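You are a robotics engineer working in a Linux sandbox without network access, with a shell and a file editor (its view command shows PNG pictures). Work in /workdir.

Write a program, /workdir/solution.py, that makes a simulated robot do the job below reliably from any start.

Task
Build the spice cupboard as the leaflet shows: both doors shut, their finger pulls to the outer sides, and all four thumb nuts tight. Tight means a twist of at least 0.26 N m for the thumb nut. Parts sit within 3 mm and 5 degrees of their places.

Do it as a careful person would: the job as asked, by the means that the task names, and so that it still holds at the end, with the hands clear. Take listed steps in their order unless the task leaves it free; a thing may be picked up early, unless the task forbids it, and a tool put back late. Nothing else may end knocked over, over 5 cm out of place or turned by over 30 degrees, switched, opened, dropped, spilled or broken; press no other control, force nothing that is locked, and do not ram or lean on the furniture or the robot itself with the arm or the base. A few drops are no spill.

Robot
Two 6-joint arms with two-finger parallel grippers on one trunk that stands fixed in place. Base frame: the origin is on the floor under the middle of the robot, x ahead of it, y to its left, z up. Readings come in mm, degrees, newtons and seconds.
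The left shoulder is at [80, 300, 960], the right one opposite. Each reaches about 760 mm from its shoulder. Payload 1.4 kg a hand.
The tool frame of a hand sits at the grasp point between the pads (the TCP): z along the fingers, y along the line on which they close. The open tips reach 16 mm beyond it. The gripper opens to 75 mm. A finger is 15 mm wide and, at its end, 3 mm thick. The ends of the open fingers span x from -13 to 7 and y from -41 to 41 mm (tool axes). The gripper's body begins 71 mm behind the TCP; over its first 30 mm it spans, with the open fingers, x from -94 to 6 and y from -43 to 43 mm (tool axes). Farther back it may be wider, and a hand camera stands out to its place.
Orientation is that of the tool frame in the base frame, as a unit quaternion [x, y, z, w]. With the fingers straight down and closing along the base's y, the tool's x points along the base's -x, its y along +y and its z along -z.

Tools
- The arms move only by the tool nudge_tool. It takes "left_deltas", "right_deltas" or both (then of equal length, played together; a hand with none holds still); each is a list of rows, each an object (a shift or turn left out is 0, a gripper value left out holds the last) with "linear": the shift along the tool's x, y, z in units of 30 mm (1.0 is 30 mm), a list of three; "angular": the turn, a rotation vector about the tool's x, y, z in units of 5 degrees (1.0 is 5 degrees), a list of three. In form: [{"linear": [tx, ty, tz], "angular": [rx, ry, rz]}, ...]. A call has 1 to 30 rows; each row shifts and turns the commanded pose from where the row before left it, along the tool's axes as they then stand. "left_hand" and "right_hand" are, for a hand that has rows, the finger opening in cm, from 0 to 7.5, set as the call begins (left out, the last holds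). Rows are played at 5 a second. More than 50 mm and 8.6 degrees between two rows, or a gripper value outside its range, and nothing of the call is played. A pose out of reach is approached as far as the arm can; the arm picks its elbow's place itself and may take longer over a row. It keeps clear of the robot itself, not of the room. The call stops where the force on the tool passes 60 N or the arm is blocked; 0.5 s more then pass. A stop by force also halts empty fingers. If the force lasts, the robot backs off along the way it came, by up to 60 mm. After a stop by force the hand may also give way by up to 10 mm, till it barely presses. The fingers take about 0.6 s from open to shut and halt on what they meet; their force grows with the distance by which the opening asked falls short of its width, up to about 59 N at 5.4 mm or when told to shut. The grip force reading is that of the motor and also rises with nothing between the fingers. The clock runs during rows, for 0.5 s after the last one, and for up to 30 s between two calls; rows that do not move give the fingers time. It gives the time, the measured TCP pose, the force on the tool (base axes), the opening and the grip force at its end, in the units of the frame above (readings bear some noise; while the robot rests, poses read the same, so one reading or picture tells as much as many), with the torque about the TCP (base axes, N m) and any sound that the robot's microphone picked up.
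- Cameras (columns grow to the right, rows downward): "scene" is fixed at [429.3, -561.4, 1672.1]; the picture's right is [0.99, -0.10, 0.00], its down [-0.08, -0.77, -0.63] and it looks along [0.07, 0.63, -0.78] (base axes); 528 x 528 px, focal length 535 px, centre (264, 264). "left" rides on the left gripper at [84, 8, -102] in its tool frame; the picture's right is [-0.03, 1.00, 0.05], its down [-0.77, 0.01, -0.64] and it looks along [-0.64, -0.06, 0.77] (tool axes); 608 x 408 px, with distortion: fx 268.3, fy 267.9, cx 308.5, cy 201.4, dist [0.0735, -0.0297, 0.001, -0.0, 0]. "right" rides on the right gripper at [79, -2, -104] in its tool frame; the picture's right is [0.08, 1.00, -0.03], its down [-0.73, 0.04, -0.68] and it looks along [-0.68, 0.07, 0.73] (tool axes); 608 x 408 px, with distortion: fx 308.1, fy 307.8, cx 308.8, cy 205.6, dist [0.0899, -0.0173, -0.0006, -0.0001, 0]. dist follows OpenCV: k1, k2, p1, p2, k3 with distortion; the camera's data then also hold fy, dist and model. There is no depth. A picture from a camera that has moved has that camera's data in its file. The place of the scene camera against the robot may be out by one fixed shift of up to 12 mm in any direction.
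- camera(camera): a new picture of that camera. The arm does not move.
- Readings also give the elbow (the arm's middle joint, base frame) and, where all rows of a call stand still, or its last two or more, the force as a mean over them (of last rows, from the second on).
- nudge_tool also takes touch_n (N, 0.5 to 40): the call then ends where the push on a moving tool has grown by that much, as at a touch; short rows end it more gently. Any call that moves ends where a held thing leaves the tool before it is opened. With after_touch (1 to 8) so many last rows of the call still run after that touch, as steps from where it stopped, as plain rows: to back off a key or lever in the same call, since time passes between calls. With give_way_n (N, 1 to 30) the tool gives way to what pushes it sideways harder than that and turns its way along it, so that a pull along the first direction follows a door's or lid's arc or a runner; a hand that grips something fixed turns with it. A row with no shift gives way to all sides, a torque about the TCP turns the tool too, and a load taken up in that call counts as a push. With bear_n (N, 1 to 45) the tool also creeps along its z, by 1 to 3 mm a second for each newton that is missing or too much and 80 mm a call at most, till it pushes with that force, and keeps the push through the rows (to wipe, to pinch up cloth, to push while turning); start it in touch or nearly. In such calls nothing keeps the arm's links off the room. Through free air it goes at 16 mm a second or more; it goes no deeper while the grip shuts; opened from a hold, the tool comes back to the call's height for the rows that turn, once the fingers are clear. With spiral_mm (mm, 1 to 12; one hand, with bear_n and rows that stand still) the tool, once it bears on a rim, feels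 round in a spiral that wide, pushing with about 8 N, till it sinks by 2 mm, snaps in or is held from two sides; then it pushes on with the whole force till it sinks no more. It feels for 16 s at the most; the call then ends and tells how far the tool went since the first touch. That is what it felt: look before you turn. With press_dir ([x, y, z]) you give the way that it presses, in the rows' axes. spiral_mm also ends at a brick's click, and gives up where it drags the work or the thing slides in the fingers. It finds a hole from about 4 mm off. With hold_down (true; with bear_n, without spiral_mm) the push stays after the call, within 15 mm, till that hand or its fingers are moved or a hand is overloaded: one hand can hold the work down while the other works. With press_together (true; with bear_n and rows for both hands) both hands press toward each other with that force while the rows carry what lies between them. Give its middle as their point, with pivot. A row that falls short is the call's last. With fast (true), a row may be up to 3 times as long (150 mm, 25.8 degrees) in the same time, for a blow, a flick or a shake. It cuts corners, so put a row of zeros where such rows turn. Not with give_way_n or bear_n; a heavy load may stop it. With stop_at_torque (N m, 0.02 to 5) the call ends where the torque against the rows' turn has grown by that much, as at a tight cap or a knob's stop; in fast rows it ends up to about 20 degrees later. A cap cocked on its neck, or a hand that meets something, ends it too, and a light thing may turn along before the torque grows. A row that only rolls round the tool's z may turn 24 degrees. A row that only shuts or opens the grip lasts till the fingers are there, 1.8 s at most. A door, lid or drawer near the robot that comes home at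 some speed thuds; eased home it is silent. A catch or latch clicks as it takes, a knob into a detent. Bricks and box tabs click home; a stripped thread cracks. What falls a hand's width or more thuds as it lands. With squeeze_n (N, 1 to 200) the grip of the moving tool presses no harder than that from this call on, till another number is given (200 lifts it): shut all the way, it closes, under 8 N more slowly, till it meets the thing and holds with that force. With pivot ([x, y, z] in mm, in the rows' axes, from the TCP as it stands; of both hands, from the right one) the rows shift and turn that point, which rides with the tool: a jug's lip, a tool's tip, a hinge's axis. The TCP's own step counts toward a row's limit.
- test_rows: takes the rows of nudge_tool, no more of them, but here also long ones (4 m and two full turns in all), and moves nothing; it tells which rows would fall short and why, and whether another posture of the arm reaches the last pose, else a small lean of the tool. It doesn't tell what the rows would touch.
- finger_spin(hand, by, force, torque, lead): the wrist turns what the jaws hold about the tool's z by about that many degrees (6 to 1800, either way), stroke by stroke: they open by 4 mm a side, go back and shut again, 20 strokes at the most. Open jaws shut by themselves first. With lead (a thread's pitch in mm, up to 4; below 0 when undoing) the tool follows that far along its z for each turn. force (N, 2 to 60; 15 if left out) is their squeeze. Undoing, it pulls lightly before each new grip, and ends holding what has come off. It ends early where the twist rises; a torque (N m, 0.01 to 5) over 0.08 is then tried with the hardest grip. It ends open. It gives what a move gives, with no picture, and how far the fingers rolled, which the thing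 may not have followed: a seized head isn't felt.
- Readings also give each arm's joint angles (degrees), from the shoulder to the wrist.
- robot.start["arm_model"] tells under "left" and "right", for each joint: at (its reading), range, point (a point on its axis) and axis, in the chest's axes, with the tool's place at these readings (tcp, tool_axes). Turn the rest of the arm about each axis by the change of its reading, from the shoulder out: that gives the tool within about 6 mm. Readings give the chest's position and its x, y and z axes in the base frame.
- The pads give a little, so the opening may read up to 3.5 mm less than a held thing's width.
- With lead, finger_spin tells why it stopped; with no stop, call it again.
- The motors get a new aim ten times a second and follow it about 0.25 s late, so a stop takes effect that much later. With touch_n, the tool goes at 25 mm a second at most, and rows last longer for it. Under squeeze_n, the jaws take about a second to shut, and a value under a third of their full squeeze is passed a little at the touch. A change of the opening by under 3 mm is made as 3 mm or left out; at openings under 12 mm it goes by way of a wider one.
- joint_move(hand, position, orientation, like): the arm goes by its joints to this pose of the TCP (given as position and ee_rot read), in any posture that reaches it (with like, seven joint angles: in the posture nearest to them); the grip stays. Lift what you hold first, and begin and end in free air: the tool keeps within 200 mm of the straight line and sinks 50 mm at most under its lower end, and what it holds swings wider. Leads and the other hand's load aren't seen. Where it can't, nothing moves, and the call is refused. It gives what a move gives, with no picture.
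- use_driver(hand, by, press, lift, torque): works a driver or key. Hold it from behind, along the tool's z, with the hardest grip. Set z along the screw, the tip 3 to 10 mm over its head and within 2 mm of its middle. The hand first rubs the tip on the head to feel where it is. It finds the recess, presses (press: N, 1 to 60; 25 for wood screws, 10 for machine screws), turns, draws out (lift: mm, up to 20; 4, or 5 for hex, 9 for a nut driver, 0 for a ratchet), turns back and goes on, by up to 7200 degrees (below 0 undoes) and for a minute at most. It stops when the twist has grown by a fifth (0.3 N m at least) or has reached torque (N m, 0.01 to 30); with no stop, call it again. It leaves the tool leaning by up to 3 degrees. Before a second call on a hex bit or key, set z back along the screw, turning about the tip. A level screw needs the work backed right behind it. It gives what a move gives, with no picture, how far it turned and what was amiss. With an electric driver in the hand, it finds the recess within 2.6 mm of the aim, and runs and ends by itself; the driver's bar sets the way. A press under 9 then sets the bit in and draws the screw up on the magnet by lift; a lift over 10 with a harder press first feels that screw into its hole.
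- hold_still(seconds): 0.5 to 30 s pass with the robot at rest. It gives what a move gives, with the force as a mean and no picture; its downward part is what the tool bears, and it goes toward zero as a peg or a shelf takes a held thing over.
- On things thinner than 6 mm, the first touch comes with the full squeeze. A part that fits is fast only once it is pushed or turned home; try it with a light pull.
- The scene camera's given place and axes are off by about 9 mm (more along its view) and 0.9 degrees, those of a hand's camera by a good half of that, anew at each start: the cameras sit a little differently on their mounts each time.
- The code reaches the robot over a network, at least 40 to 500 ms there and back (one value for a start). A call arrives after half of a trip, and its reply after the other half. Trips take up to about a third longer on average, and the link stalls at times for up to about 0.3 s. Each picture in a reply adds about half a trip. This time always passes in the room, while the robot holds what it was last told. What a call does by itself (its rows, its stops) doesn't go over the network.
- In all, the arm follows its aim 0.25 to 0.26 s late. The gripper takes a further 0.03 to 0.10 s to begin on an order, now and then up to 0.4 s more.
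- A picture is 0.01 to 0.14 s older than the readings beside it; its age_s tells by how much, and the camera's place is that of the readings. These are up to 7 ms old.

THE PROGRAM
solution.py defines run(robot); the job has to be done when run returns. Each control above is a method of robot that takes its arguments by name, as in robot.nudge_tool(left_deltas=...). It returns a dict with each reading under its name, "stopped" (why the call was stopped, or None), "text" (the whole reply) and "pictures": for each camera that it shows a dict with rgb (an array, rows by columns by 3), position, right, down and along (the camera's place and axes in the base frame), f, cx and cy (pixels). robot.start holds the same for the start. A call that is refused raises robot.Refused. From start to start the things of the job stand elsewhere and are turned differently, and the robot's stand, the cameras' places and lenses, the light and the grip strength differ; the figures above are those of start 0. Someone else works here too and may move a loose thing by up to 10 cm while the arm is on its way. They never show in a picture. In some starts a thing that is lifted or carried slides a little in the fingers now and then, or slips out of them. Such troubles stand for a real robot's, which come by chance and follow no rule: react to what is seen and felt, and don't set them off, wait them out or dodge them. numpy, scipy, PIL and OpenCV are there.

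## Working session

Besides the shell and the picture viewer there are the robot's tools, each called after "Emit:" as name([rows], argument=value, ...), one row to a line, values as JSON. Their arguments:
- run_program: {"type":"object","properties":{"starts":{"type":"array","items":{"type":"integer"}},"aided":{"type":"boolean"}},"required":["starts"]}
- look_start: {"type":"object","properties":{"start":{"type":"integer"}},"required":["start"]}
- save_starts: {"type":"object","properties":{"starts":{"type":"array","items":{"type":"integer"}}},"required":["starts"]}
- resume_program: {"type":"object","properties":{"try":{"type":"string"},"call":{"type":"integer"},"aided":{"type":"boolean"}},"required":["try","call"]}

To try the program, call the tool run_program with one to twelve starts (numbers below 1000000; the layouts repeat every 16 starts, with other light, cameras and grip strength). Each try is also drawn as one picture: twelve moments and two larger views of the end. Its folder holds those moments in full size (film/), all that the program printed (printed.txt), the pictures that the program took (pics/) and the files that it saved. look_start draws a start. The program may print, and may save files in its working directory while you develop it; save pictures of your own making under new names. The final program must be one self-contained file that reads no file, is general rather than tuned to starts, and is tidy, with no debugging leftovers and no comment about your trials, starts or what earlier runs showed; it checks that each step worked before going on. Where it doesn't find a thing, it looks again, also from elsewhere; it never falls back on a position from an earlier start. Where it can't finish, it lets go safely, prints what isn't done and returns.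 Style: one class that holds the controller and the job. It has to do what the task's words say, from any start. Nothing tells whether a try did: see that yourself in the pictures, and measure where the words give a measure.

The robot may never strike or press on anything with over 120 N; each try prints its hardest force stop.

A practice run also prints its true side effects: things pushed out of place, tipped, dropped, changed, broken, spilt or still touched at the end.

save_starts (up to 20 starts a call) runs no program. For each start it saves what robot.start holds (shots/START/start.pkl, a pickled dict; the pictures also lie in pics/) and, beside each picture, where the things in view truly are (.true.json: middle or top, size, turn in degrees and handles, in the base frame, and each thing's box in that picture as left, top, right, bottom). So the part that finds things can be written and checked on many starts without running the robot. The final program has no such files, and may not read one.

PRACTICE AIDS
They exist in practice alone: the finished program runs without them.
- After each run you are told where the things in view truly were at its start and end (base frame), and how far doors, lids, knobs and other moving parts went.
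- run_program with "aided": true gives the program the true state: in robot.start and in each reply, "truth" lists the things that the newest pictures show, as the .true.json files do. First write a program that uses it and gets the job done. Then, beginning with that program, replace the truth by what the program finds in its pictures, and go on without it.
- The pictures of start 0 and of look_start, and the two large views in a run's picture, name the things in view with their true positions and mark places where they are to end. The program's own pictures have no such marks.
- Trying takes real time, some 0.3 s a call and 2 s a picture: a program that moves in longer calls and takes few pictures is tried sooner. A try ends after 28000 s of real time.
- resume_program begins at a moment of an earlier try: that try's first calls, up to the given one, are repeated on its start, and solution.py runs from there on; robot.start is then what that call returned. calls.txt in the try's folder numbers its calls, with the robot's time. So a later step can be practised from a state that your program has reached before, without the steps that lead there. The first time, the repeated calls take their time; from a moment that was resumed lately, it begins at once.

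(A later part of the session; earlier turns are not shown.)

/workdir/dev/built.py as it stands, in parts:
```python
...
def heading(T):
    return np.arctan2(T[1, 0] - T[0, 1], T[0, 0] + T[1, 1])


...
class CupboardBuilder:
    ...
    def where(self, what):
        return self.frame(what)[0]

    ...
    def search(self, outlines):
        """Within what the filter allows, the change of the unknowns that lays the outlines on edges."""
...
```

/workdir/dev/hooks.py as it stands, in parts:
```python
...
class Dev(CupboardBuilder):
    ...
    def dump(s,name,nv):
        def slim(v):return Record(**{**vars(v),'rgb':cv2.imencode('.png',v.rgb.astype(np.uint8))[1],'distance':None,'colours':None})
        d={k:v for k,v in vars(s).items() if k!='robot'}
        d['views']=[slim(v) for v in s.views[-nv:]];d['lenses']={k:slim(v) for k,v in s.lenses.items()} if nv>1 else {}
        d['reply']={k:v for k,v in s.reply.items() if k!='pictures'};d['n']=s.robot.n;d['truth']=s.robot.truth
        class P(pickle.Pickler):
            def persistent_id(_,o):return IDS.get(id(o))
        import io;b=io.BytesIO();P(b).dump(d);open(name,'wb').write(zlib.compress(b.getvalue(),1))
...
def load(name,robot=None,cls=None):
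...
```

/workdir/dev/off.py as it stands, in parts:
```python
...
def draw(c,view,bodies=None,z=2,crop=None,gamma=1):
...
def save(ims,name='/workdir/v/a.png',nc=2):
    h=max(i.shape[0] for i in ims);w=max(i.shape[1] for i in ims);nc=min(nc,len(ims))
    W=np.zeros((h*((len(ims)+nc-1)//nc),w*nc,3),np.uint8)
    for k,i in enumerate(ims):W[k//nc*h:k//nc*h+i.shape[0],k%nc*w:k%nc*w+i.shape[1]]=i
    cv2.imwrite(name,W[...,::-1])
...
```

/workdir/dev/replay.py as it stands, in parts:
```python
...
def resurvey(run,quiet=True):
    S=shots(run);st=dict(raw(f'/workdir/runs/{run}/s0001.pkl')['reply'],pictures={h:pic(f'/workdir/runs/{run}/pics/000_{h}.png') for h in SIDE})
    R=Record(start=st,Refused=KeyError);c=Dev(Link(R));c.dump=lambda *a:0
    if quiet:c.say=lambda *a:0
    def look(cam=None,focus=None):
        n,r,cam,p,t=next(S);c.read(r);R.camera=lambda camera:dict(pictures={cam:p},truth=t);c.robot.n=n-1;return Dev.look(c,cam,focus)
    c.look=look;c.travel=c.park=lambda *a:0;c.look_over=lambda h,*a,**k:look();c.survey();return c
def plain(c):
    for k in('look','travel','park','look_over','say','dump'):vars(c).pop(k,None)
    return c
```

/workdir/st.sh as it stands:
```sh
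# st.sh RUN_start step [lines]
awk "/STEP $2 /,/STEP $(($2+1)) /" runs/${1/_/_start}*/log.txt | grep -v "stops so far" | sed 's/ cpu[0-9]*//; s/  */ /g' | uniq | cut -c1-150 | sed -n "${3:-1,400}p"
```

```bash
cd /workdir && sed -n 163,385p src/25_find.py
```

```text
    def accept(self, fit):
        good = fit.quality > 0.45 + 8 / (fit.extent + 10)
        if good:
            self.x, self.P = fit.x, fit.P
        return good

    def follow(self, views, part):
        """Fits one part to the views, doubting its pose only as far as they call for.

        Tells whether they bear the part out; None if too little of it shows.
        """
        before, fits = self.P, []
        for spreads, price in [(np.zeros(6), 0)] + DOUBTS[self.state(part)]:
            self.P = before.copy()
            self.doubt(part, spreads)
            fits.append(self.match(views, [part]))
            fits[-1].support -= price
            if fits[-1].quality > 0.85:
                break
        self.P, best = before, max(fits, key=lambda fit: fit.support)
        self.note_ladder(fits)
        return True if self.accept(best) else False if best.extent > 100 else None

    def match_widely(self, views, bodies, index, spreads):
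        """Like match; but if the fit is poor, some unknowns may be further off than was thought."""
        fit, before = self.match(views, bodies), self.P
        if fit.extent < 300 or fit.quality > 0.65:
            return fit
        self.P = before.copy()
        self.loosen(index, spreads)
        wider, self.P = self.match(views, bodies), before
        self.say('WIDER', '%.2f %.2f' % (fit.quality, wider.quality))
        return wider if wider.quality > max(0.65, fit.quality + 0.15) else fit

    def register(self, view, focus=None):
        """Fits the parts at rest to a view, and then follows the part in focus."""
        arm = self.arms.get(view.camera)
        if arm and arm.opening > 2 and not arm.load:
            self.accept(self.match([view], arm.fingers))
        others = [body for body in self.bodies if body is not focus and not self.in_hand(body)]
        if others:
            self.accept(self.match_widely([view], others, arm.wobble, 8 * WOBBLE) if arm else self.match([view], others))
        seen = focus and self.follow([view], focus)
        view.place = inverse(self.where("bench")) @ self.camera_frame(view)[0]
        return seen

    def look(self, camera, focus=None):
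        picture = self.robot.camera(camera=camera)["pictures"][camera]
        if camera in SIDE:
            arm = self.arms[camera]
            arm.q = self.sharpened(camera, arm.q, self.given_pose(picture) @ inverse(arm.camera), 6.0)
        self.lenses[camera] = self.prepare(camera, picture)
        self.views = self.views[1 - self.memory:] + [self.lenses[camera]]
        return self.register(self.views[-1], focus)

    def recalibrate(self):
        """Goes through all views again, starting from what is known by now."""
        now = self.postures()
        self.P[:] = 0
        self.P[:len(self.first_doubt), :len(self.first_doubt)] = self.first_doubt / 2
        for body in self.bodies:
            self.doubt(body, (3, 3, 0.3, 0.1, 0.1, 1) if body is self.base else (2, 2, 0.7, 0.5, 0.5, 1))
        for view in self.views:
            for hand, posture in view.arms.items():
                self.set_posture(hand, *posture)
                self.loosen(self.arms[hand].wobble, WOBBLE, keep=0.0)
            self.register(view)
        for hand, posture in now.items():
            self.set_posture(hand, *posture)

    def viewpoints(self, hand, target, distance, slopes):
        """Clear postures in which the hand's camera has the target beside its fingers, and where it then is."""
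        toward = np.arctan2(*(target - shoulder(hand))[1::-1])
        swing, slope, roll, far = self.rng.uniform((-1.5, slopes[0] * DEG, -1, 0.85), (1.5, slopes[1] * DEG, 1, 1.4), (2500, 4)).T
        sight = shift(*target) @ turn(2, toward + swing) @ turn(1, -slope) @ turn(2, roll) @ shift(0, 0, far * distance)
        q, room = self.reach(hand, sight @ turn(1, 24 * DEG) @ FINGERS_DOWN @ shift(*-self.lens_pose(hand)[:3, 3]))
        keep = np.flatnonzero(room > 3 * DEG)[:250]
        keep = keep[self.clearance(hand, q[keep], AJAR, self.obstacles() + self.other_arm(hand)) > 20]
        return q[keep], sight[keep, :3, 3]

    def look_over(self, hand, target, distance=370.0, focus=None):
        """Looks down on a spot from a side from which it has not been seen lately."""
        for slopes in ((10, 45), (45, 65)):
            q, eyes = self.viewpoints(hand, target, distance * (1 + slopes[0] / 200), slopes)
            if len(q):
                earlier = carry(self.where("bench"), [view.place[:3, 3] for view in self.views])
                novelty = np.linalg.norm(eyes[:, None] - earlier, axis=2).min(1).clip(0, 0.35 * distance)
                costs = 0.15 * effort(q, self.joints(hand)) + 0.3 * np.linalg.norm(eyes - target, axis=1) - novelty
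                return self.look_from(hand, q, costs, focus)
        return False

    def look_from(self, hand, postures, costs, focus):
        """Looks from the cheapest of these postures that the arm can get to."""
        there = any(self.travel(hand, q, AJAR, False) for q in postures[np.argsort(costs)[:3]])
        return self.look(hand, focus) if there else None

    def offset_terms(self, part, points):
        """How the unknowns move these points of a part against the base."""
        (T, J), base = self.frame(part), self.frame(self.base)[1]
        return np.concatenate([np.diag([1, 1, 0.5]) @ twists(shift(*-p))[:3] @ (J - base) for p in carry(T, points)])

    def watch(self, hand, part, points):
        """Brings a hand's camera to where it tells most about these points of a part, and looks."""
        terms, now = self.offset_terms(part, points), self.postures()[hand]
        spots = carry(self.where(part), points)
        postures = np.concatenate([self.viewpoints(hand, spot, distance, (20, 95))[0][:12]
                                   for spot, distance in ((spots.mean(0), 230), (spots[0], 210), (spots[-1], 210), (spots.mean(0), 330))])

        def doubt_left(q):
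            self.set_posture(hand, q - self.joint_error(hand, q), AJAR, now[2])
            view = Record(**{**vars(self.lenses[hand]), "arms": self.postures()})
            shown = self.visible(view, [part] + [body for body in self.bodies if body.placed and body is not part])
            if not shown:
                return np.inf
            e = self.outline(view, shown)
            H = (e.normal[:, None] @ e.A)[:, 0]
            return np.sqrt(np.trace(terms @ self.narrowed(H, 2 * e.share)[1] @ terms.T) / len(points))

        self.loosen(self.arms[hand].wobble, WOBBLE, keep=0.0)
        costs = [doubt_left(q) * (2000 + effort(q, now[0]) + effort(q, UPRIGHT)) for q in postures]
        self.set_posture(hand, *now)
        return self.look_from(hand, postures, costs, part)

    def unsure(self, part, points):
        terms = self.offset_terms(part, points)
        return np.sqrt(np.diag(terms @ self.P @ terms.T).max())

    def size_up(self, hand, part, points, within):
        """Watches the other hand's load from as many sides as it takes to know these points of it."""
        for _ in range(4):
            seen = self.watch(hand, part, points)
            if seen is False:
                self.doubt(part, SLIP)
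            elif seen and self.unsure(part, points) < within:
                break
            within *= 1.3
        return seen

    def park(self, hand, insist=True):
        tool = shift(215, 400 * SIDE[hand], 1030) @ turn(2, 30 * DEG * SIDE[hand]) @ turn(1, -15 * DEG) @ FINGERS_DOWN
        goal = backward(hand, tool)
        if effort(goal, self.joints(hand)) > 30 and not self.arms[hand].load:
            self.travel(hand, goal, insist=insist)

    def find_base(self):
        """Finds the base with its rods while the arms' errors are still unknown."""
        self.base = self.new_body("base", np.eye(4), np.zeros(6))
        self.base.placed = True
        for y, swing, hand in [(y, swing, hand) for y, swing in ((200, -12), (120, -30), (330, 10)) for hand in SIDE]:
            tool = shift(340, y * SIDE[hand], 1020) @ turn(2, swing * DEG * SIDE[hand]) @ turn(1, -10 * DEG) @ FINGERS_DOWN
            self.travel(hand, self.reach(hand, tool)[0], AJAR)
            self.look(hand)
            views = self.views[-1:]
            eye = (inverse(self.where("bench")) @ self.camera_frame(views[0])[0])[:3, 3]
            guesses = [g for z in np.linspace(-50, 50, 5) + BASE_TOP for g in self.guesses(
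                "base", views, shift(0, 0, z), np.array([[380, -200], [750, 400]]), np.arange(-36, 37, 4) * DEG, 6)[:30]]
            for _, T in guesses:
                T[:3, 3] = eye + (T[:3, 3] - eye) * (BASE_TOP - eye[2]) / (T[2, 3] - eye[2])
            self.bodies = [self.base]
            fits = self.locate(self.base, views, sorted(guesses, key=lambda g: -g[0]), (25, 25, 0.3, 0.1, 0.1, 4))
            if fits and fits[0].merit > 0.66 and self.accept(fits[0]):
                self.base.pose = fits[0].guess
                return hand
            self.bodies = []
            self.park(hand)
        raise RuntimeError("the base was not found")

    def survey(self):
        """Finds everything, and measures the arms' errors against the base."""
        self.unseen = [block(box((200, 1500), 1500, (0, 945)), np.eye(4)), block(box((680, 1500), 1500, (0, 1000)), np.eye(4))]
        for hand in SIDE:
            self.look(hand)
            self.park(hand)
        first = self.find_base()
        for hand in (first, OTHER[first]):
            for x, y in SURVEY_SPOTS[hand]:
                self.look_over(hand, carry(self.where(self.base), [(x, y, 0)])[0])
            self.park(hand)
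        self.look("scene")
        self.unseen = [block(box(700, (-1500, -570), (-30, 110)), self.where(self.base))]
        self.recalibrate()
        self.recalibrate()
        missing = [kind for kind in (*SLOTS, "shelf") if not self.discover(kind, self.views)]
        self.recalibrate()
        self.recalibrate()
        self.find_leaflet()
        missing = [kind for kind in missing + ["top", "rail", "track"] if not self.discover(kind, self.views)]
        for _ in range(4):
            self.discover("nut", self.views)
        for kind in missing:
            self.search_for(kind)
        self.memory = 8
        footprints = [tips[:, :2] for body in self.bodies + self.racks if body.kind != "leaflet" for _, tips in self.blocks(body)]
        self.bench_edges = ConvexHull(np.concatenate(footprints)).equations

    def look_around(self, spot):
        """Three new views of a spot on the bench."""
        self.park(OTHER[nearer_hand(spot)])
        for _ in range(3):
            self.look_over(nearer_hand(spot), np.r_[spot[:2], self.bench], 300.0)
        return self.fixed(self.views[-3:])

    def search_for(self, kind, near=None):
        """Looks for a thing from new places: first around a spot, then all over the bench."""
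        spots = carry(self.where(self.base), [(x, y, 0) for x, y in sorted(SEARCH_SPOTS, key=lambda p: -p[1] * LIES.get(kind, 0))])
        for spot in [near] * (near is not None) + [self.area(kind).mean(0)] * (kind == "nut") + list(spots):
            body = self.discover(kind, self.look_around(spot), spot[:2] + np.array([[-210], [210]]))
            if body:
                return body
        raise RuntimeError(f"no {kind} was found")

    def refind(self, part):
        """Finds a part again that is not where it was: in its rack, which may have moved, or else on the bench."""
        spot = self.middle(part)
        if part.slot and np.linalg.norm(spot - self.middle(rack := part.slot[0])) < 250:
            self.attach(part, *part.slot, RACK_PLAY[part.kind])
            views, racked = self.look_around(self.middle(part)), [body for body in self.bodies if body.parent is rack]
            for far in (1, 4):
                self.accept(self.match_widely(views, racked + [rack], rack.index, np.array([10, 10, 0, 0, 0, 3 * DEG]) * far))
            if self.follow(views, part) and self.match(views, [part]).quality > 0.65:
                return
        self.bodies.remove(part)
        self.search_for(part.kind, spot)
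```

```bash
cd /workdir && sed -n 1,135p src/10_state.py; sed -n 1,40p src/20_vision.py | grep -n "camera_frame" -A14
```

```text
class CupboardBuilder:
    """The controller and the job."""

    def __init__(self, robot):
        self.robot = robot
        self.rng = np.random.default_rng(0)
        self.x, self.P = np.zeros(0), np.zeros((0, 0))
        self.size, self.level = self.unknowns([0.04, 10])
        self.scene = self.unknowns([12, 12, 14] + [0.9 * DEG] * 3)
        self.glare = {camera: self.unknowns([0.15])[0] for camera in ("scene", *SIDE)}
        self.arms, self.lenses, self.holds, self.base, self.bench_edges, self.memory = {}, {}, {}, None, None, 26
        self.bodies, self.racks, self.views, self.unseen, self.strays = [], [], [], [], []
        self.steps = [Record(kind=kind, place=place, part=None, done=False) for kind, place in STEPS]
        for hand in SIDE:
            errors = self.unknowns(np.r_[WOBBLE, OFFSET, 0.3 * SAG, 0.4 * PLAY, TRIM])
            self.x[errors[12:24]] = np.r_[SAG, PLAY]
            self.arms[hand] = Record(
                errors=errors, wobble=errors[:6], mount=self.unknowns([3.5, 3.5, 8] + [0.35 * DEG] * 3),
                fingers=[self.new_body(side + " finger", np.eye(4), [0.15, 0.1, 0.15, 0, 0, 0], hand) for side in SIDE],
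                q=None, drift=np.zeros(6), load=None, firm=False, ahead=[])
        self.read(robot.start)
        for hand, arm in self.arms.items():
            arm.command = forward(hand, arm.q)
            arm.camera = inverse(arm.command) @ self.given_pose(robot.start["pictures"][hand])
            for x, z in ((250, 760), (450, 760), (350, 960)):
                self.trust(hand, shift(x, shoulder(hand)[1], z) @ FINGERS_DOWN)
        self.first_doubt = self.P.copy()

    # ------------------------------------------------------------ what is known

    def unknowns(self, spreads):
        """Adds unknowns to the filter and returns their indices."""
        first = len(self.x)
        self.x = np.r_[self.x, np.zeros(len(spreads))]
        self.P = np.pad(self.P, (0, len(spreads)))
        index = np.arange(first, len(self.x))
        self.loosen(index, spreads)
        return index

    def loosen(self, index, spreads, keep=1.0):
        """Keeps this share of some unknowns and adds fresh doubt to them."""
        keep = np.broadcast_to(keep, len(index))
        self.x[index] *= keep
        self.P[index] *= keep[:, None]
        self.P[:, index] *= keep
        self.P[index, index] += np.square(spreads)

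    @property
    def scale(self):
        return 1 + self.x[self.size]

    @property
    def bench(self):
        return BENCH_GUESS + self.x[self.level]

    def size_of(self, body):
        return 1 + body.shape.scaled * self.x[self.size]

    def new_body(self, kind, pose, spreads, parent="bench"):
        body = Record(number=len(self.x), kind=kind, placed=False, slot=None, shape=SHAPES[kind], index=self.unknowns(np.zeros(6)))
        self.attach(body, parent, pose, spreads)
        return body

    def attach(self, body, parent, pose, spreads):
        """Gives a body a new pose on the bench, the base or a hand; spreads in mm and degrees."""
        body.parent, body.pose = parent, pose
        self.loosen(body.index, np.r_[spreads[:3], np.multiply(spreads[3:], DEG)], keep=0.0)

    def in_hand(self, body):
        return any(arm.load is body for arm in self.arms.values())

    def state(self, part):
        return "held" if self.in_hand(part) else "placed" if part.placed else "racked" if part.parent in self.racks else "loose"

    def doubt(self, body, spreads):
        """Adds doubt to a body's pose; to a held body's along the axes of the tool."""
        M = twists(inverse(body.pose) if self.in_hand(body) else np.eye(4)) * np.r_[spreads[:3], np.multiply(spreads[3:], DEG)]
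        self.P[np.ix_(body.index, body.index)] += M @ M.T

    def redraw(self, body, twin):
        """Describes a symmetric body in axes that are turned by one of its symmetries."""
        M, index = twists(twin), body.index
        body.pose, self.x[index] = body.pose @ inverse(twin), M @ self.x[index]
        self.P[index] = M @ self.P[index]
        self.P[:, index] = self.P[:, index] @ M.T

    @staticmethod
    def sharpened(hand, q, tool, turn_weight):
        """Rounded joint angles, made finer by a reading of the tool's pose."""
        frames, weight = links(hand, q), np.repeat([turn_weight / 140, turn_weight], 3)
        J = weight[:, None] * joint_twists(inverse(frames[-1]) @ frames)
        return q + J.T @ np.linalg.solve(J @ J.T + np.eye(6), weight * six_of(inverse(frames[-1]) @ tool))

    def read(self, reply, shaken=None):
        """Takes in a reply's readings."""
        self.reply = reply
        for hand, arm in self.arms.items():
            j, side = reply[hand + "_joint angles"], SIDE[hand]
            q = np.array([-side * j[0], j[1], j[3], j[4], side * (j[5] - 90), side * j[6]]) * DEG
            tool = shift(*reply[hand + "_position"])
            tool[:3, :3] = Rotation.from_quat(reply[hand + "_ee_rot"]).as_matrix()
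            q = self.sharpened(hand, q, tool, 0.7)
            if arm.q is not None and (hand == shaken or np.abs(q - arm.q).max() > 0.12 * DEG):
                moved = np.abs(q - arm.q) / DEG + 2 * (hand == shaken)
                arm.drift = np.clip(arm.drift + (q - arm.q) / (0.4 * DEG), -1, 1) * (hand != shaken)
                keep = np.exp(-moved / 10 - moved.max() / 40)
                stretch = max(1, 10 - (q[2] + min(0, self.joint_error(hand, q)[2])) / (4 * DEG))
                self.loosen(arm.wobble, WOBBLE * stretch * np.sqrt(1 - keep ** 2), keep)
            self.set_posture(hand, q, reply[hand + "_opening"], arm.drift)

    def set_posture(self, hand, q, opening, drift):
        arm = self.arms[hand]
        arm.q, arm.opening, arm.drift = q, opening, drift
        for finger, side in zip(arm.fingers, SIDE.values()):
            finger.pose = shift(0, side * opening / 2, 0)

    def postures(self):
        return {hand: (arm.q, arm.opening, arm.drift) for hand, arm in self.arms.items()}

    def error_terms(self, hand, q, drift=0.0):
        """How each of an arm's unknowns moves its joints from their readings."""
        frames = shift(*-shoulder(hand)) @ links(hand, q)
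        J = joint_twists(frames)
        weight = frames[-1] @ [-CRANK, 0, -105, 1]
        lever = J[..., 4, :] * weight[..., :1] - J[..., 3, :] * weight[..., 1:2] - J[..., 2, :]
        weighted = np.swapaxes(J, -1, -2) * np.repeat([1e-6, 0.1], 3)
        trim = np.linalg.solve(weighted @ J + 1e-6 * np.eye(6), weighted)
        needed = np.abs(trim @ self.x[self.arms[hand].errors[24:]]).max(-1)
        factors = (1.0, 1.0, lever / [1, 500, 400, 150, 100, 50], np.clip(lever / 5 - drift, -1, 1))
        return np.concatenate([np.broadcast_to(f, q.shape)[..., None] * np.eye(6) for f in factors]
                              + [trim / np.maximum(1, needed / TRIM_LIMIT)[..., None, None]], -1)

    def joint_error(self, hand, q, drift=0.0):
35:    def camera_frame(self, view):
36-        if view.pose is not None:
37-            T, J = self.frame("bench")
38-            return T @ view.pose, J
39-        if view.camera == "scene":
40-            T, J, index = view.given, np.zeros((6, len(self.x))), self.scene
```

```bash
cd /workdir && cp -r src src_v5 && cat > t60.py <<'E'
"""trace of the survey"""
import sys;sys.path.insert(0,'dev')
from replay import *
reg=Dev.register
def r(s,view,focus=None):
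    s.fits=[];g=reg(s,view,focus)
    if s.base:print(view.camera[0],s.fits[-1:],'%.3f±%.3f'%(s.scale,s.P[s.size,s.size]**.5),s.where(s.base)[:3,3].round(1),'%.1f'%(heading(s.where(s.base))/DEG),(s.x[s.arms[view.camera].wobble]/WOBBLE).round(0) if view.camera in SIDE else '')
    return g
Dev.register=r
rc=Dev.recalibrate;N=[0]
def q(s):
    N[0]+=1
    if N[0]>int(sys.argv[2]):s.dump=None;del s.dump;plain(s).dump('v/x.pkl',26);sys.exit()
    print('RECAL');rc(s)
Dev.recalibrate=q
resurvey(sys.argv[1])
E
python t60.py 020_start97 2; grep -n "^WOBBLE\|^OFFSET\|^SAG\|^PLAY\|^TRIM" src/*
```

```text
l ['0.92/268'] 1.000±0.040 [  0.   0. 730.] 0.0 [ 0. -0.  0.  0.  0.  0.]
l ['0.67/2176'] 1.041±0.006 [513.3   7.8 750. ] -3.1 [0. 0. 0. 0. 0. 0.]
l ['0.72/1352'] 1.042±0.004 [513.9   6.2 750.2] -3.2 [0. 1. 0. 0. 0. 0.]
l ['0.73/1663'] 1.042±0.003 [514.    6.  750.5] -3.2 [ 0.  0.  0. -0.  0. -0.]
l ['0.76/1740'] 1.043±0.003 [514.7   6.9 750.3] -2.8 [ 0. -0.  0.  1.  0. -0.]
l ['0.56/480'] 1.044±0.002 [514.9   6.9 749.9] -2.9 [-0. -0. -0. -0. -0. -0.]
l ['0.00/0X'] 1.044±0.002 [514.9   6.9 749.9] -2.9 [-0. -0. -0. -0. -0. -0.]
l ['0.00/0X'] 1.044±0.002 [514.9   6.9 749.9] -2.9 [-0. -0. -0. -0. -0. -0.]
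l ['0.00/0X'] 1.044±0.002 [514.8   6.9 750. ] -2.9 [-0. -0. -0. -0. -0. -0.]
r ['0.82/1801'] 1.045±0.002 [515.7   6.4 750.5] -2.8 [ 0.  0.  0.  0.  0. -0.]
r ['0.89/1044'] 1.045±0.002 [515.6   6.6 750.8] -2.8 [-0. -0. -0. -0. -0. -0.]
r ['0.80/1228'] 1.046±0.002 [516.1   6.4 750.6] -2.8 [ 0.  1.  0.  0.  0. -0.]
r ['0.95/902'] 1.047±0.002 [515.9   6.1 750.6] -2.8 [-1.  0.  0.  0. -0. -0.]
r ['0.00/0X'] 1.047±0.002 [515.9   6.  750.6] -2.8 [-0.  0.  0.  0. -0. -0.]
r ['0.51/20X'] 1.047±0.002 [515.9   6.1 750.6] -2.8 [-0.  0.  0. -0. -0. -0.]
r ['0.91/129'] 1.046±0.002 [516.1   6.7 750.9] -2.7 [-1.  0.  0.  0. -1. -0.]
s ['0.91/516'] 1.045±0.002 [516.2   6.7 750.9] -2.7 
RECAL
l ['0.54/581'] 1.070±0.009 [515.3   6.8 750.2] -2.2 [-0.  0.  0.  0.  0.  0.]
r ['0.84/1485'] 1.057±0.006 [516.   10.4 747.6] -1.7 [-0. -0. -0.  0. -0.  0.]
l ['0.78/1714'] 1.062±0.004 [519.5   9.8 744.1] -1.9 [-0. -1. -0. -0. -0. -0.]
l ['0.66/2128'] 1.061±0.003 [518.6   9.6 745.1] -2.0 [ 1. -0. -1. -2.  1. -0.]
l ['0.69/1325'] 1.057±0.003 [517.4   9.8 746.5] -2.0 [ 0.  0. -0. -1.  1. -1.]
l ['0.71/1618'] 1.056±0.002 [517.3   9.1 747.1] -2.1 [ 1.  1.  1.  0.  0. -0.]
l ['0.73/1709'] 1.054±0.002 [517.2   8.7 747.7] -2.1 [-2.  0.  0.  0. -2. -0.]
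l ['0.56/476'] 1.054±0.002 [517.3   8.6 747.7] -2.2 [-0.  0.  0.  1.  0. -0.]
l ['0.00/0X'] 1.054±0.002 [517.3   8.6 747.7] -2.2 [0. 0. 0. 0. 0. 0.]
l ['0.00/0X'] 1.054±0.002 [517.3   8.6 747.7] -2.2 [0. 0. 0. 0. 0. 0.]
l ['0.00/0X'] 1.054±0.002 [517.3   8.6 747.7] -2.2 [0. 0. 0. 0. 0. 0.]
r ['0.82/1791'] 1.053±0.002 [516.7   8.8 748. ] -2.3 [ 1.  0.  0. -0.  0.  1.]
r ['0.91/1038'] 1.052±0.002 [516.3   8.8 748.4] -2.3 [ 0. -0. -0. -1.  0.  0.]
r ['0.80/1226'] 1.052±0.002 [516.3   8.9 748.6] -2.3 [-0.  1.  0. -0.  0.  0.]
r ['0.94/893'] 1.052±0.002 [516.3   8.6 748.5] -2.3 [-0.  0.  0. -0. -1.  0.]
r ['0.82/22'] 1.052±0.002 [516.1   8.6 748.5] -2.3 [-0. -0. -0. -0. -0. -0.]
r ['0.36/20X'] 1.052±0.002 [516.1   8.6 748.5] -2.3 [0. 0. 0. 0. 0. 0.]
r ['0.85/128'] 1.052±0.001 [515.8   8.6 748.7] -2.4 [-0. -0. -0. -1. -0. -0.]
s ['0.91/516'] 1.051±0.001 [515.8   8.5 748.7] -2.4 
RECAL
l ['0.55/582'] 1.065±0.009 [515.3   8.3 749.9] -2.1 [0. 0. 0. 0. 0. 0.]
r ['0.84/1489'] 1.056±0.006 [515.5  10.9 747.8] -1.8 [-0. -0. -0.  0. -0.  0.]
l ['0.76/1741'] 1.060±0.004 [518.5  10.5 744.7] -2.0 [-0. -0. -0. -0. -0. -0.]
l ['0.66/2133'] 1.059±0.003 [517.2  10.3 746.1] -2.0 [ 1.  0. -0. -1.  1. -0.]
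l ['0.68/1327'] 1.055±0.003 [516.1  10.4 747.5] -2.0 [ 0.  1. -0. -1.  1. -1.]
l ['0.71/1615'] 1.054±0.002 [516.1   9.6 748. ] -2.1 [ 1.  2.  1.  0.  0. -0.]
l ['0.74/1711'] 1.052±0.002 [516.1   9.1 748.5] -2.2 [-2.  0.  0.  0. -2. -0.]
l ['0.55/477'] 1.052±0.002 [516.2   9.  748.4] -2.3 [-0.  0.  0.  1.  0. -0.]
l ['0.00/0X'] 1.052±0.002 [516.2   9.  748.4] -2.3 [0. 0. 0. 0. 0. 0.]
l ['0.00/0X'] 1.052±0.002 [516.2   9.  748.5] -2.3 [0. 0. 0. 0. 0. 0.]
l ['0.00/0X'] 1.052±0.002 [516.1   9.  748.5] -2.3 [0. 0. 0. 0. 0. 0.]
r ['0.81/1806'] 1.052±0.002 [515.8   9.2 748.7] -2.3 [ 0.  0.  0.  0. -0.  1.]
r ['0.92/1041'] 1.051±0.002 [515.5   9.2 748.9] -2.3 [-0. -0. -0. -1.  0.  0.]
r ['0.80/1229'] 1.051±0.002 [515.5   9.2 749. ] -2.3 [-0.  1.  0.  0.  0.  0.]
r ['0.94/895'] 1.051±0.002 [515.6   8.9 748.9] -2.3 [-1.  0. -0. -0. -1.  0.]
r ['0.82/14'] 1.051±0.002 [515.6   8.9 749. ] -2.3 [-0.  0.  0. -0. -0. -0.]
r ['0.72/31'] 1.050±0.001 [515.8   9.2 749.3] -2.3 [-0.  0.  0. -0. -1.  0.]
r ['0.86/136'] 1.050±0.001 [515.6   9.5 749.5] -2.3 [-1.  0. -0. -1. -1. -0.]
s ['0.91/519'] 1.050±0.001 [515.7   9.5 749.5] -2.3 
src/00_head.py:95:WOBBLE = np.array([0.05, 0.04, 0.04, 0.08, 0.08, 0.08]) * DEG
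src/00_head.py:96:OFFSET = np.array([2, 0.5, 0.4, 2.5, 2.5, 2.5]) * DEG
src/00_head.py:97:SAG = np.array([0, 0.52, 0.2, 0.47, 0.53, 0]) * DEG
src/00_head.py:98:PLAY = np.array([0.1, 0, 0, 0.06, 0.08, 0.05]) * DEG
src/00_head.py:99:TRIM, TRIM_LIMIT = np.array([12, 5, 4, 0.3 * DEG, 1.2 * DEG, 2.2 * DEG]), 8 * DEG
```

```bash
cd /workdir && python t60.py 020_start97 4 | tail -44 | cut -c1-90; python - <<'E'
import sys;sys.path.insert(0,'dev')
from hooks import *
c=load('v/x.pkl')
for h in SIDE:print(h,c.x[c.glare[h]],c.x[c.arms[h].mount]/[1,1,1,DEG,DEG,DEG],c.lenses[h].focal,c.lenses[h].lens)
save([draw(c,c.views[k],c.bodies+c.racks,z=1) for k in (0,2,3,4,5,7,8,9,11)],nc=3)
E
```

```text
r ['0.82/14'] 1.051±0.002 [515.6   8.9 749. ] -2.3 [-0.  0.  0. -0. -0. -0.]
r ['0.72/31'] 1.050±0.001 [515.8   9.2 749.3] -2.3 [-0.  0.  0. -0. -1.  0.]
r ['0.86/136'] 1.050±0.001 [515.6   9.5 749.5] -2.3 [-1.  0. -0. -1. -1. -0.]
s ['0.91/519'] 1.050±0.001 [515.7   9.5 749.5] -2.3 
RECAL
l ['0.79/3819'] 1.046±0.005 [515.4  12.  753.1] -2.2 [ 0.  0.  0.  0. -0. -0.]
r ['0.87/4799'] 1.048±0.002 [516.4   9.4 750.9] -2.2 [ 0. -0. -0.  0.  0. -0.]
l ['0.82/5321'] 1.045±0.002 [515.7   8.5 753.1] -2.4 [ 1.  0.  0. -1.  0.  2.]
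l ['0.74/4879'] 1.045±0.002 [515.9   8.3 753. ] -2.4 [ 1. -0.  0.  0.  0.  1.]
l ['0.81/2743'] 1.045±0.001 [515.7   8.3 753.2] -2.4 [ 1.  0.  0.  0. -0.  2.]
l ['0.80/2667'] 1.045±0.001 [515.7   8.3 753.2] -2.4 [ 0. -0.  0.  0. -0.  1.]
l ['0.82/5052'] 1.045±0.001 [515.6   8.3 753.4] -2.4 [ 0.  0.  0.  0. -1.  1.]
l ['0.84/2756'] 1.046±0.001 [515.7   8.1 752.8] -2.4 [-1. -1. -1.  0. -1.  1.]
l ['0.97/2595'] 1.047±0.001 [515.8   7.9 752.4] -2.4 [ 0. -0.  0.  1.  1.  1.]
l ['0.93/937'] 1.048±0.001 [515.9   7.8 752.3] -2.4 [ 1.  0.  0.  1.  1. -0.]
l ['0.78/1851'] 1.047±0.001 [515.9   7.9 752.3] -2.4 [-2. -0.  0.  1. -1.  0.]
r ['0.88/4464'] 1.047±0.001 [515.6   7.8 751.8] -2.4 [ 1. -0. -0.  0.  0.  1.]
r ['0.91/2014'] 1.047±0.001 [515.6   7.8 751.8] -2.4 [ 0. -0. -0. -0.  0.  0.]
r ['0.84/2042'] 1.048±0.001 [515.6   7.7 751.8] -2.4 [ 0.  1.  0. -0.  0.  0.]
r ['0.94/3304'] 1.048±0.001 [515.5   7.6 751.9] -2.4 [-0.  0.  0.  0. -1.  0.]
r ['0.86/3019'] 1.048±0.001 [515.7   7.5 751.6] -2.4 [-0. -1. -0. -0.  1. -1.]
r ['0.82/1751'] 1.048±0.001 [515.6   7.5 751.6] -2.4 [-0. -0. -0. -0.  0. -1.]
r ['0.87/1593'] 1.048±0.001 [515.6   7.5 751.6] -2.4 [-0. -0. -0. -1. -0.  0.]
s ['0.91/2219'] 1.048±0.001 [515.6   7.5 751.6] -2.4 
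RECAL
l ['0.81/3741'] 1.051±0.005 [516.3   9.8 751. ] -2.1 [ 0.  0. -0. -0.  0. -0.]
r ['0.87/4885'] 1.050±0.002 [516.2   8.2 750.9] -2.3 [ 0.  0. -0.  0.  0. -0.]
l ['0.84/5334'] 1.047±0.002 [515.7   7.7 752.3] -2.4 [ 1.  0.  0. -0.  0.  2.]
l ['0.75/4929'] 1.048±0.002 [515.8   7.5 752.2] -2.4 [ 1. -1. -0.  0.  0.  1.]
l ['0.81/2735'] 1.048±0.001 [515.7   7.6 752.2] -2.4 [ 1. -0.  0.  0. -0.  2.]
l ['0.81/2655'] 1.048±0.001 [515.6   7.6 752.3] -2.4 [ 1. -1. -0.  0.  0.  1.]
l ['0.81/5033'] 1.048±0.001 [515.6   7.6 752.5] -2.4 [ 0. -0.  0.  0. -1.  1.]
l ['0.88/2716'] 1.048±0.001 [515.6   7.5 752.1] -2.4 [-0. -1. -0.  0. -0.  1.]
l ['0.98/2579'] 1.049±0.001 [515.7   7.4 751.8] -2.4 [ 1. -0.  0.  0.  1.  0.]
l ['0.93/928'] 1.049±0.001 [515.7   7.3 751.7] -2.5 [ 1. -0.  0.  0.  1. -0.]
l ['0.79/1842'] 1.049±0.001 [515.6   7.4 751.8] -2.5 [-2. -0. -0.  0. -1.  0.]
r ['0.87/4461'] 1.049±0.001 [515.5   7.4 751.7] -2.5 [ 1.  0.  0.  0. -0.  1.]
r ['0.91/2009'] 1.048±0.001 [515.6   7.4 751.7] -2.4 [-0. -0. -0. -0.  0.  0.]
r ['0.85/2045'] 1.049±0.001 [515.6   7.4 751.8] -2.4 [ 0.  1.  0. -0.  0.  0.]
r ['0.94/3301'] 1.049±0.001 [515.6   7.4 751.8] -2.4 [-0.  0.  0. -0. -0. -0.]
r ['0.86/3021'] 1.049±0.001 [515.7   7.3 751.6] -2.4 [-0. -0. -0.  0.  0. -1.]
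r ['0.82/1751'] 1.049±0.001 [515.7   7.3 751.7] -2.4 [-0.  0. -0. -0.  0. -0.]
r ['0.89/1590'] 1.049±0.001 [515.6   7.3 751.7] -2.4 [-0.  0. -0. -1. -0.  0.]
s ['0.91/2214'] 1.049±0.001 [515.7   7.3 751.7] -2.4 
left 0.5138783410040968 [ 3.91 -4.18 11.63 -0.16 -0.25  0.04] [308.7 309.6] [ 0.1  -0.03  0.   -0.    0.  ]
right 0.16100228971930808 [-0.6   2.98  3.71  0.26 -0.54  0.52] [314.7 316.2] [0.05 0.   0.   0.   0.  ]
```

View /workdir/v/a.png

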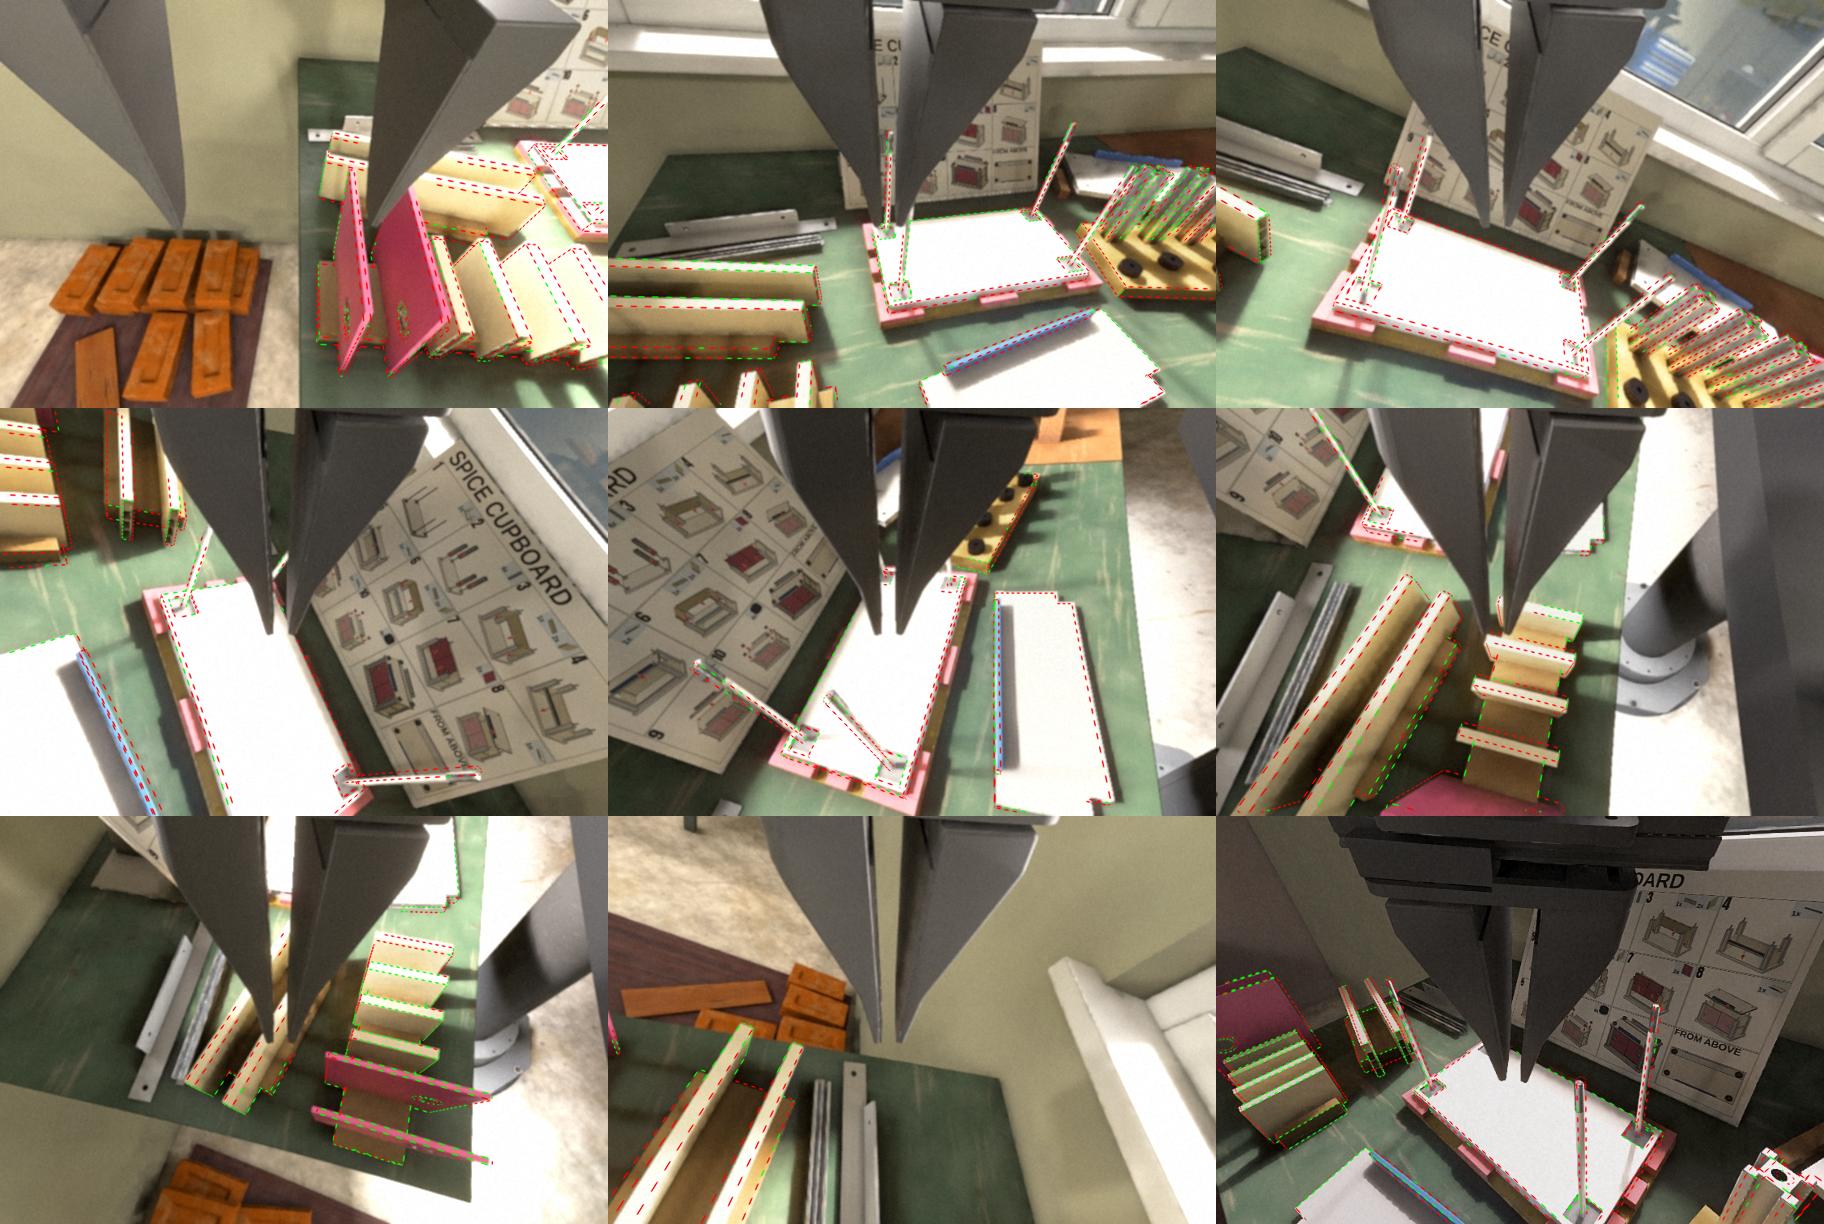

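```bash
cd /workdir && sh st.sh 020_97 0 | grep "REPORT\|HEIGHT" | sed -n 40,48p; grep -h "REPORT down" runs/019_*/log.txt runs/020_*/log.txt | python -c "
import sys,re,collections,numpy as np
D=collections.defaultdict(list)
for l in sys.stdin:
    m=re.search(r'down ([a-z ]+) \[([^\]]*)\]',l);D[m[1]].append(np.array(m[2].split(),float))
for k,v in D.items():
    v=np.abs(v);print(k,len(v),'x',np.sort(v[:,0])[-4:],'y',np.sort(v[:,1])[-4:],'yaw',np.sort(v[:,5])[-3:])
"; sh st.sh 020_99 7 | grep -v "watch" | head -60
```

```text
[270 613s] REPORT ENTRY 1 3.8 post [ 2.78 -1.29 168.25 -0.16 -0.94 -0.33] F [-0.1, 0.2, -1.0] open 24.6
[275 621s] REPORT hover post [ 0.26 0.03 174.91 -0.14 0.18 -0.18] F [1.0, -1.4, -0.9] open 24.6
[277 625s] REPORT ENTRY 2 4.1 post [ 2.9 -2.08 167.91 -0.06 -0.83 -0.41] F [-0.4, -0.3, -0.3] open 24.6
[279 636s] HEIGHT 9.41274145712892 0.0
[281 649s] HEIGHT 5.8501920017347855 0.0
[283 662s] HEIGHT 3.3128179457280367 0.0
[285 675s] REPORT down post [19.93 -4.34 2.04 -0.62 -3.38 -0.32] F [1.2, 0.7, -0.9] open 24.6
[290 680s] REPORT SEAT False 1.32 post [0. 0. 0. 0. 0. 0.] F [1.8, -0.7, -1.1] open 32.8
[294 692s] REPORT SEAT False 1.32 post [0. 0. 0. 0. 0. 0.] F [-1.4, 0.9, 0.0] open 5.5
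post 64 x [ 3.58  4.22  4.4  19.93] y [1.85 2.35 3.15 4.34] yaw [0.58 0.63 0.7 ]
long plank 27 x [1.79 1.95 2.15 2.71] y [1.89 2.15 2.18 2.48] yaw [0.39 0.4  0.45]
short plank 50 x [2.39 2.6  2.83 2.91] y [1.55 1.83 2.04 2.12] yaw [0.49 0.51 0.52]
track 12 x [1.07 1.08 1.84 2.09] y [1.87 1.92 2.13 2.47] yaw [0.37 0.44 0.46]
shelf 11 x [1.12 1.2  1.9  1.97] y [1.79 1.93 2.12 2.2 ] yaw [0.22 0.34 0.41]
door 17 x [1.09 1.25 1.45 1.77] y [1.91 2.02 3.04 4.15] yaw [0.5  0.51 0.57]
top 7 x [1.52 1.83 1.9  2.34] y [1.39 1.41 1.59 2.23] yaw [0.32 0.38 0.43]
rail 7 x [0.62 0.77 0.8  1.44] y [1.69 1.82 1.9  1.99] yaw [0.29 0.34 0.35]
nut 24 x [1.1  1.11 1.11 1.42] y [1.31 1.38 1.39 1.52] yaw [0.67 0.7  0.95]
[304 830s] STEP 7 track
[304 830s] SET DOWN left 364 332 25.0
[304 830s] PLAN rail left 1.7173396601362496 45 -18.0
[306 839s] look left rail 1.00/193 0.90/2748 0.99/1189
[308 848s] settle [-11.7 1.4 34.5] [ 0.2 -1.2 -3.5] -> 0.99
[309 848s] look left rail 1.00/193 0.98/2326 0.97/1314
[310 853s] settle [-11. -1.1 29.3] -> 1.01
[311 853s] look left rail 1.00/193 0.85/1914 * 0.94/1357
[314 864s] settle [-2.2 0.4 0.9] [ 0.8 -0.3 0.9] [2.2 0.1 2.9] -> 1.17
[316 870s] gripped 2.0 2.8218169975801786 [ 0.56 -0. 0.46 -0. -0. -0. ]
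[317 872s] SET DOWN left 324 302 25.0
[322 896s] settle [ 4.2 2.1 34. ] [ 1.2 0.7 -2.6] -> 0.91
[323 899s] settle [-0.6 0.6 7.4] -> 1.09
[325 904s] DRAG [-179.41 14.54 0. ] [53.84 47.84 47.84 41.84 41.84 35.84 35.84 29.84 29.84 29.84 29.84 29.84 29.84 29.84 29.84 29.84 29.84 29.84 29.84
[327 910s] look left track 0.00/0X 0.90/1881
[328 915s] settle [ 2.7 -3.9 35.1] -> 1.89
[333 929s] look left 1.00/187 0.97/1553
[335 932s] look left 1.00/187 0.82/2755
[337 936s] look left 0.91/187 1.00/495
[337 936s] locate track 0.74/0.68 [753. 364. 0.]
[337 936s] locate track 0.68/0.59 [751. 348. 0.]
[337 936s] DRAG [-149.37 -13.74 0. ] [42.17 42.17 36.17 36.17 30.17 30.17 30.17 30.17 30.17 30.17 30.17 30.17 30.17 30.17 30.17 30.17]
[339 943s] look left track 0.00/0X 0.43/1741X
[341 946s] look left 1.00/186 0.94/567
[343 948s] look left 0.94/187 0.81/913
[345 954s] look left 0.92/187 0.00/0X
[345 954s] locate track 0.55/0.50 [754. 368. -1.]
[345 954s] locate track 0.54/0.49 [747. 334. -0.]
[347 957s] look left 0.86/187 0.90/1455
[349 960s] look left 0.92/187 1.00/492
[351 965s] look left 1.00/187 0.87/4111
[351 965s] locate track 0.67/0.57 [756. 373. -1.]
[351 965s] locate track 0.62/0.53 [751. 345. -1.]
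[351 965s] DRAG [-149.18 -15.63 0. ] [42.03 42.03 36.03 36.03 36.03 30.03 30.03 30.03 30.03 30.03 30.03 30.03 30.03 30.03 30.03 30.03]
[353 969s] look left track 0.00/0X 0.50/2354
[355 978s] settle [ 0.8 5.6 36.5] [-0.2 -3. -0.8] -> 1.80
[360 991s] look left 1.00/187 0.77/4017
[362 994s] look left 1.00/187 0.83/3158
[364 998s] look left 0.96/187 0.98/567
[364 998s] locate track 0.59/0.57 [768. 361. -0.]
[364 998s] locate track 0.59/0.52 [770. 369. -0.]
[364 998s] PLAN track left inf 0 0.0
[364 998s] TROUBLE the track is out of reach
[366 1001s] look left 0.96/187 0.00/0X
[368 1003s] look left 0.94/187 0.00/0X
[370 1006s] look left 0.86/187 0.00/0X
[370 1006s] locate track 0.36/0.41 [868. 322. -1.]
[370 1006s] locate track 0.36/0.30 [563. 537. -1.]
[372 1009s] look left 0.74/187 1.00/712
[374 1012s] look left 0.95/187 1.00/338
[376 1016s] look left 1.00/187 0.86/5174
[376 1016s] locate track 0.70/0.62 [754. 369. 1.]
[376 1016s] locate track 0.61/0.58 [750. 348. 1.]
[376 1016s] DRAG [-149.27 -14.78 0. ] [42.01 42.01 36.01 36.01 30.01 30.01 30.01 30.01 30.01 30.01 30.01 30.01 30.01 30.01 30.01 30.01]
[378 1021s] look left track 0.00/0X 0.46/2133
[380 1030s] settle [-1.5 3.1 30.6] [-1.5 -1.4 -5.4] -> 0.60
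[385 1042s] look left 1.00/187 0.93/1423
[387 1046s] look left 1.00/187 0.85/2431
[389 1048s] look left 1.00/187 0.91/3099
[389 1048s] locate track 0.70/0.54 [756. 372. -0.]
```

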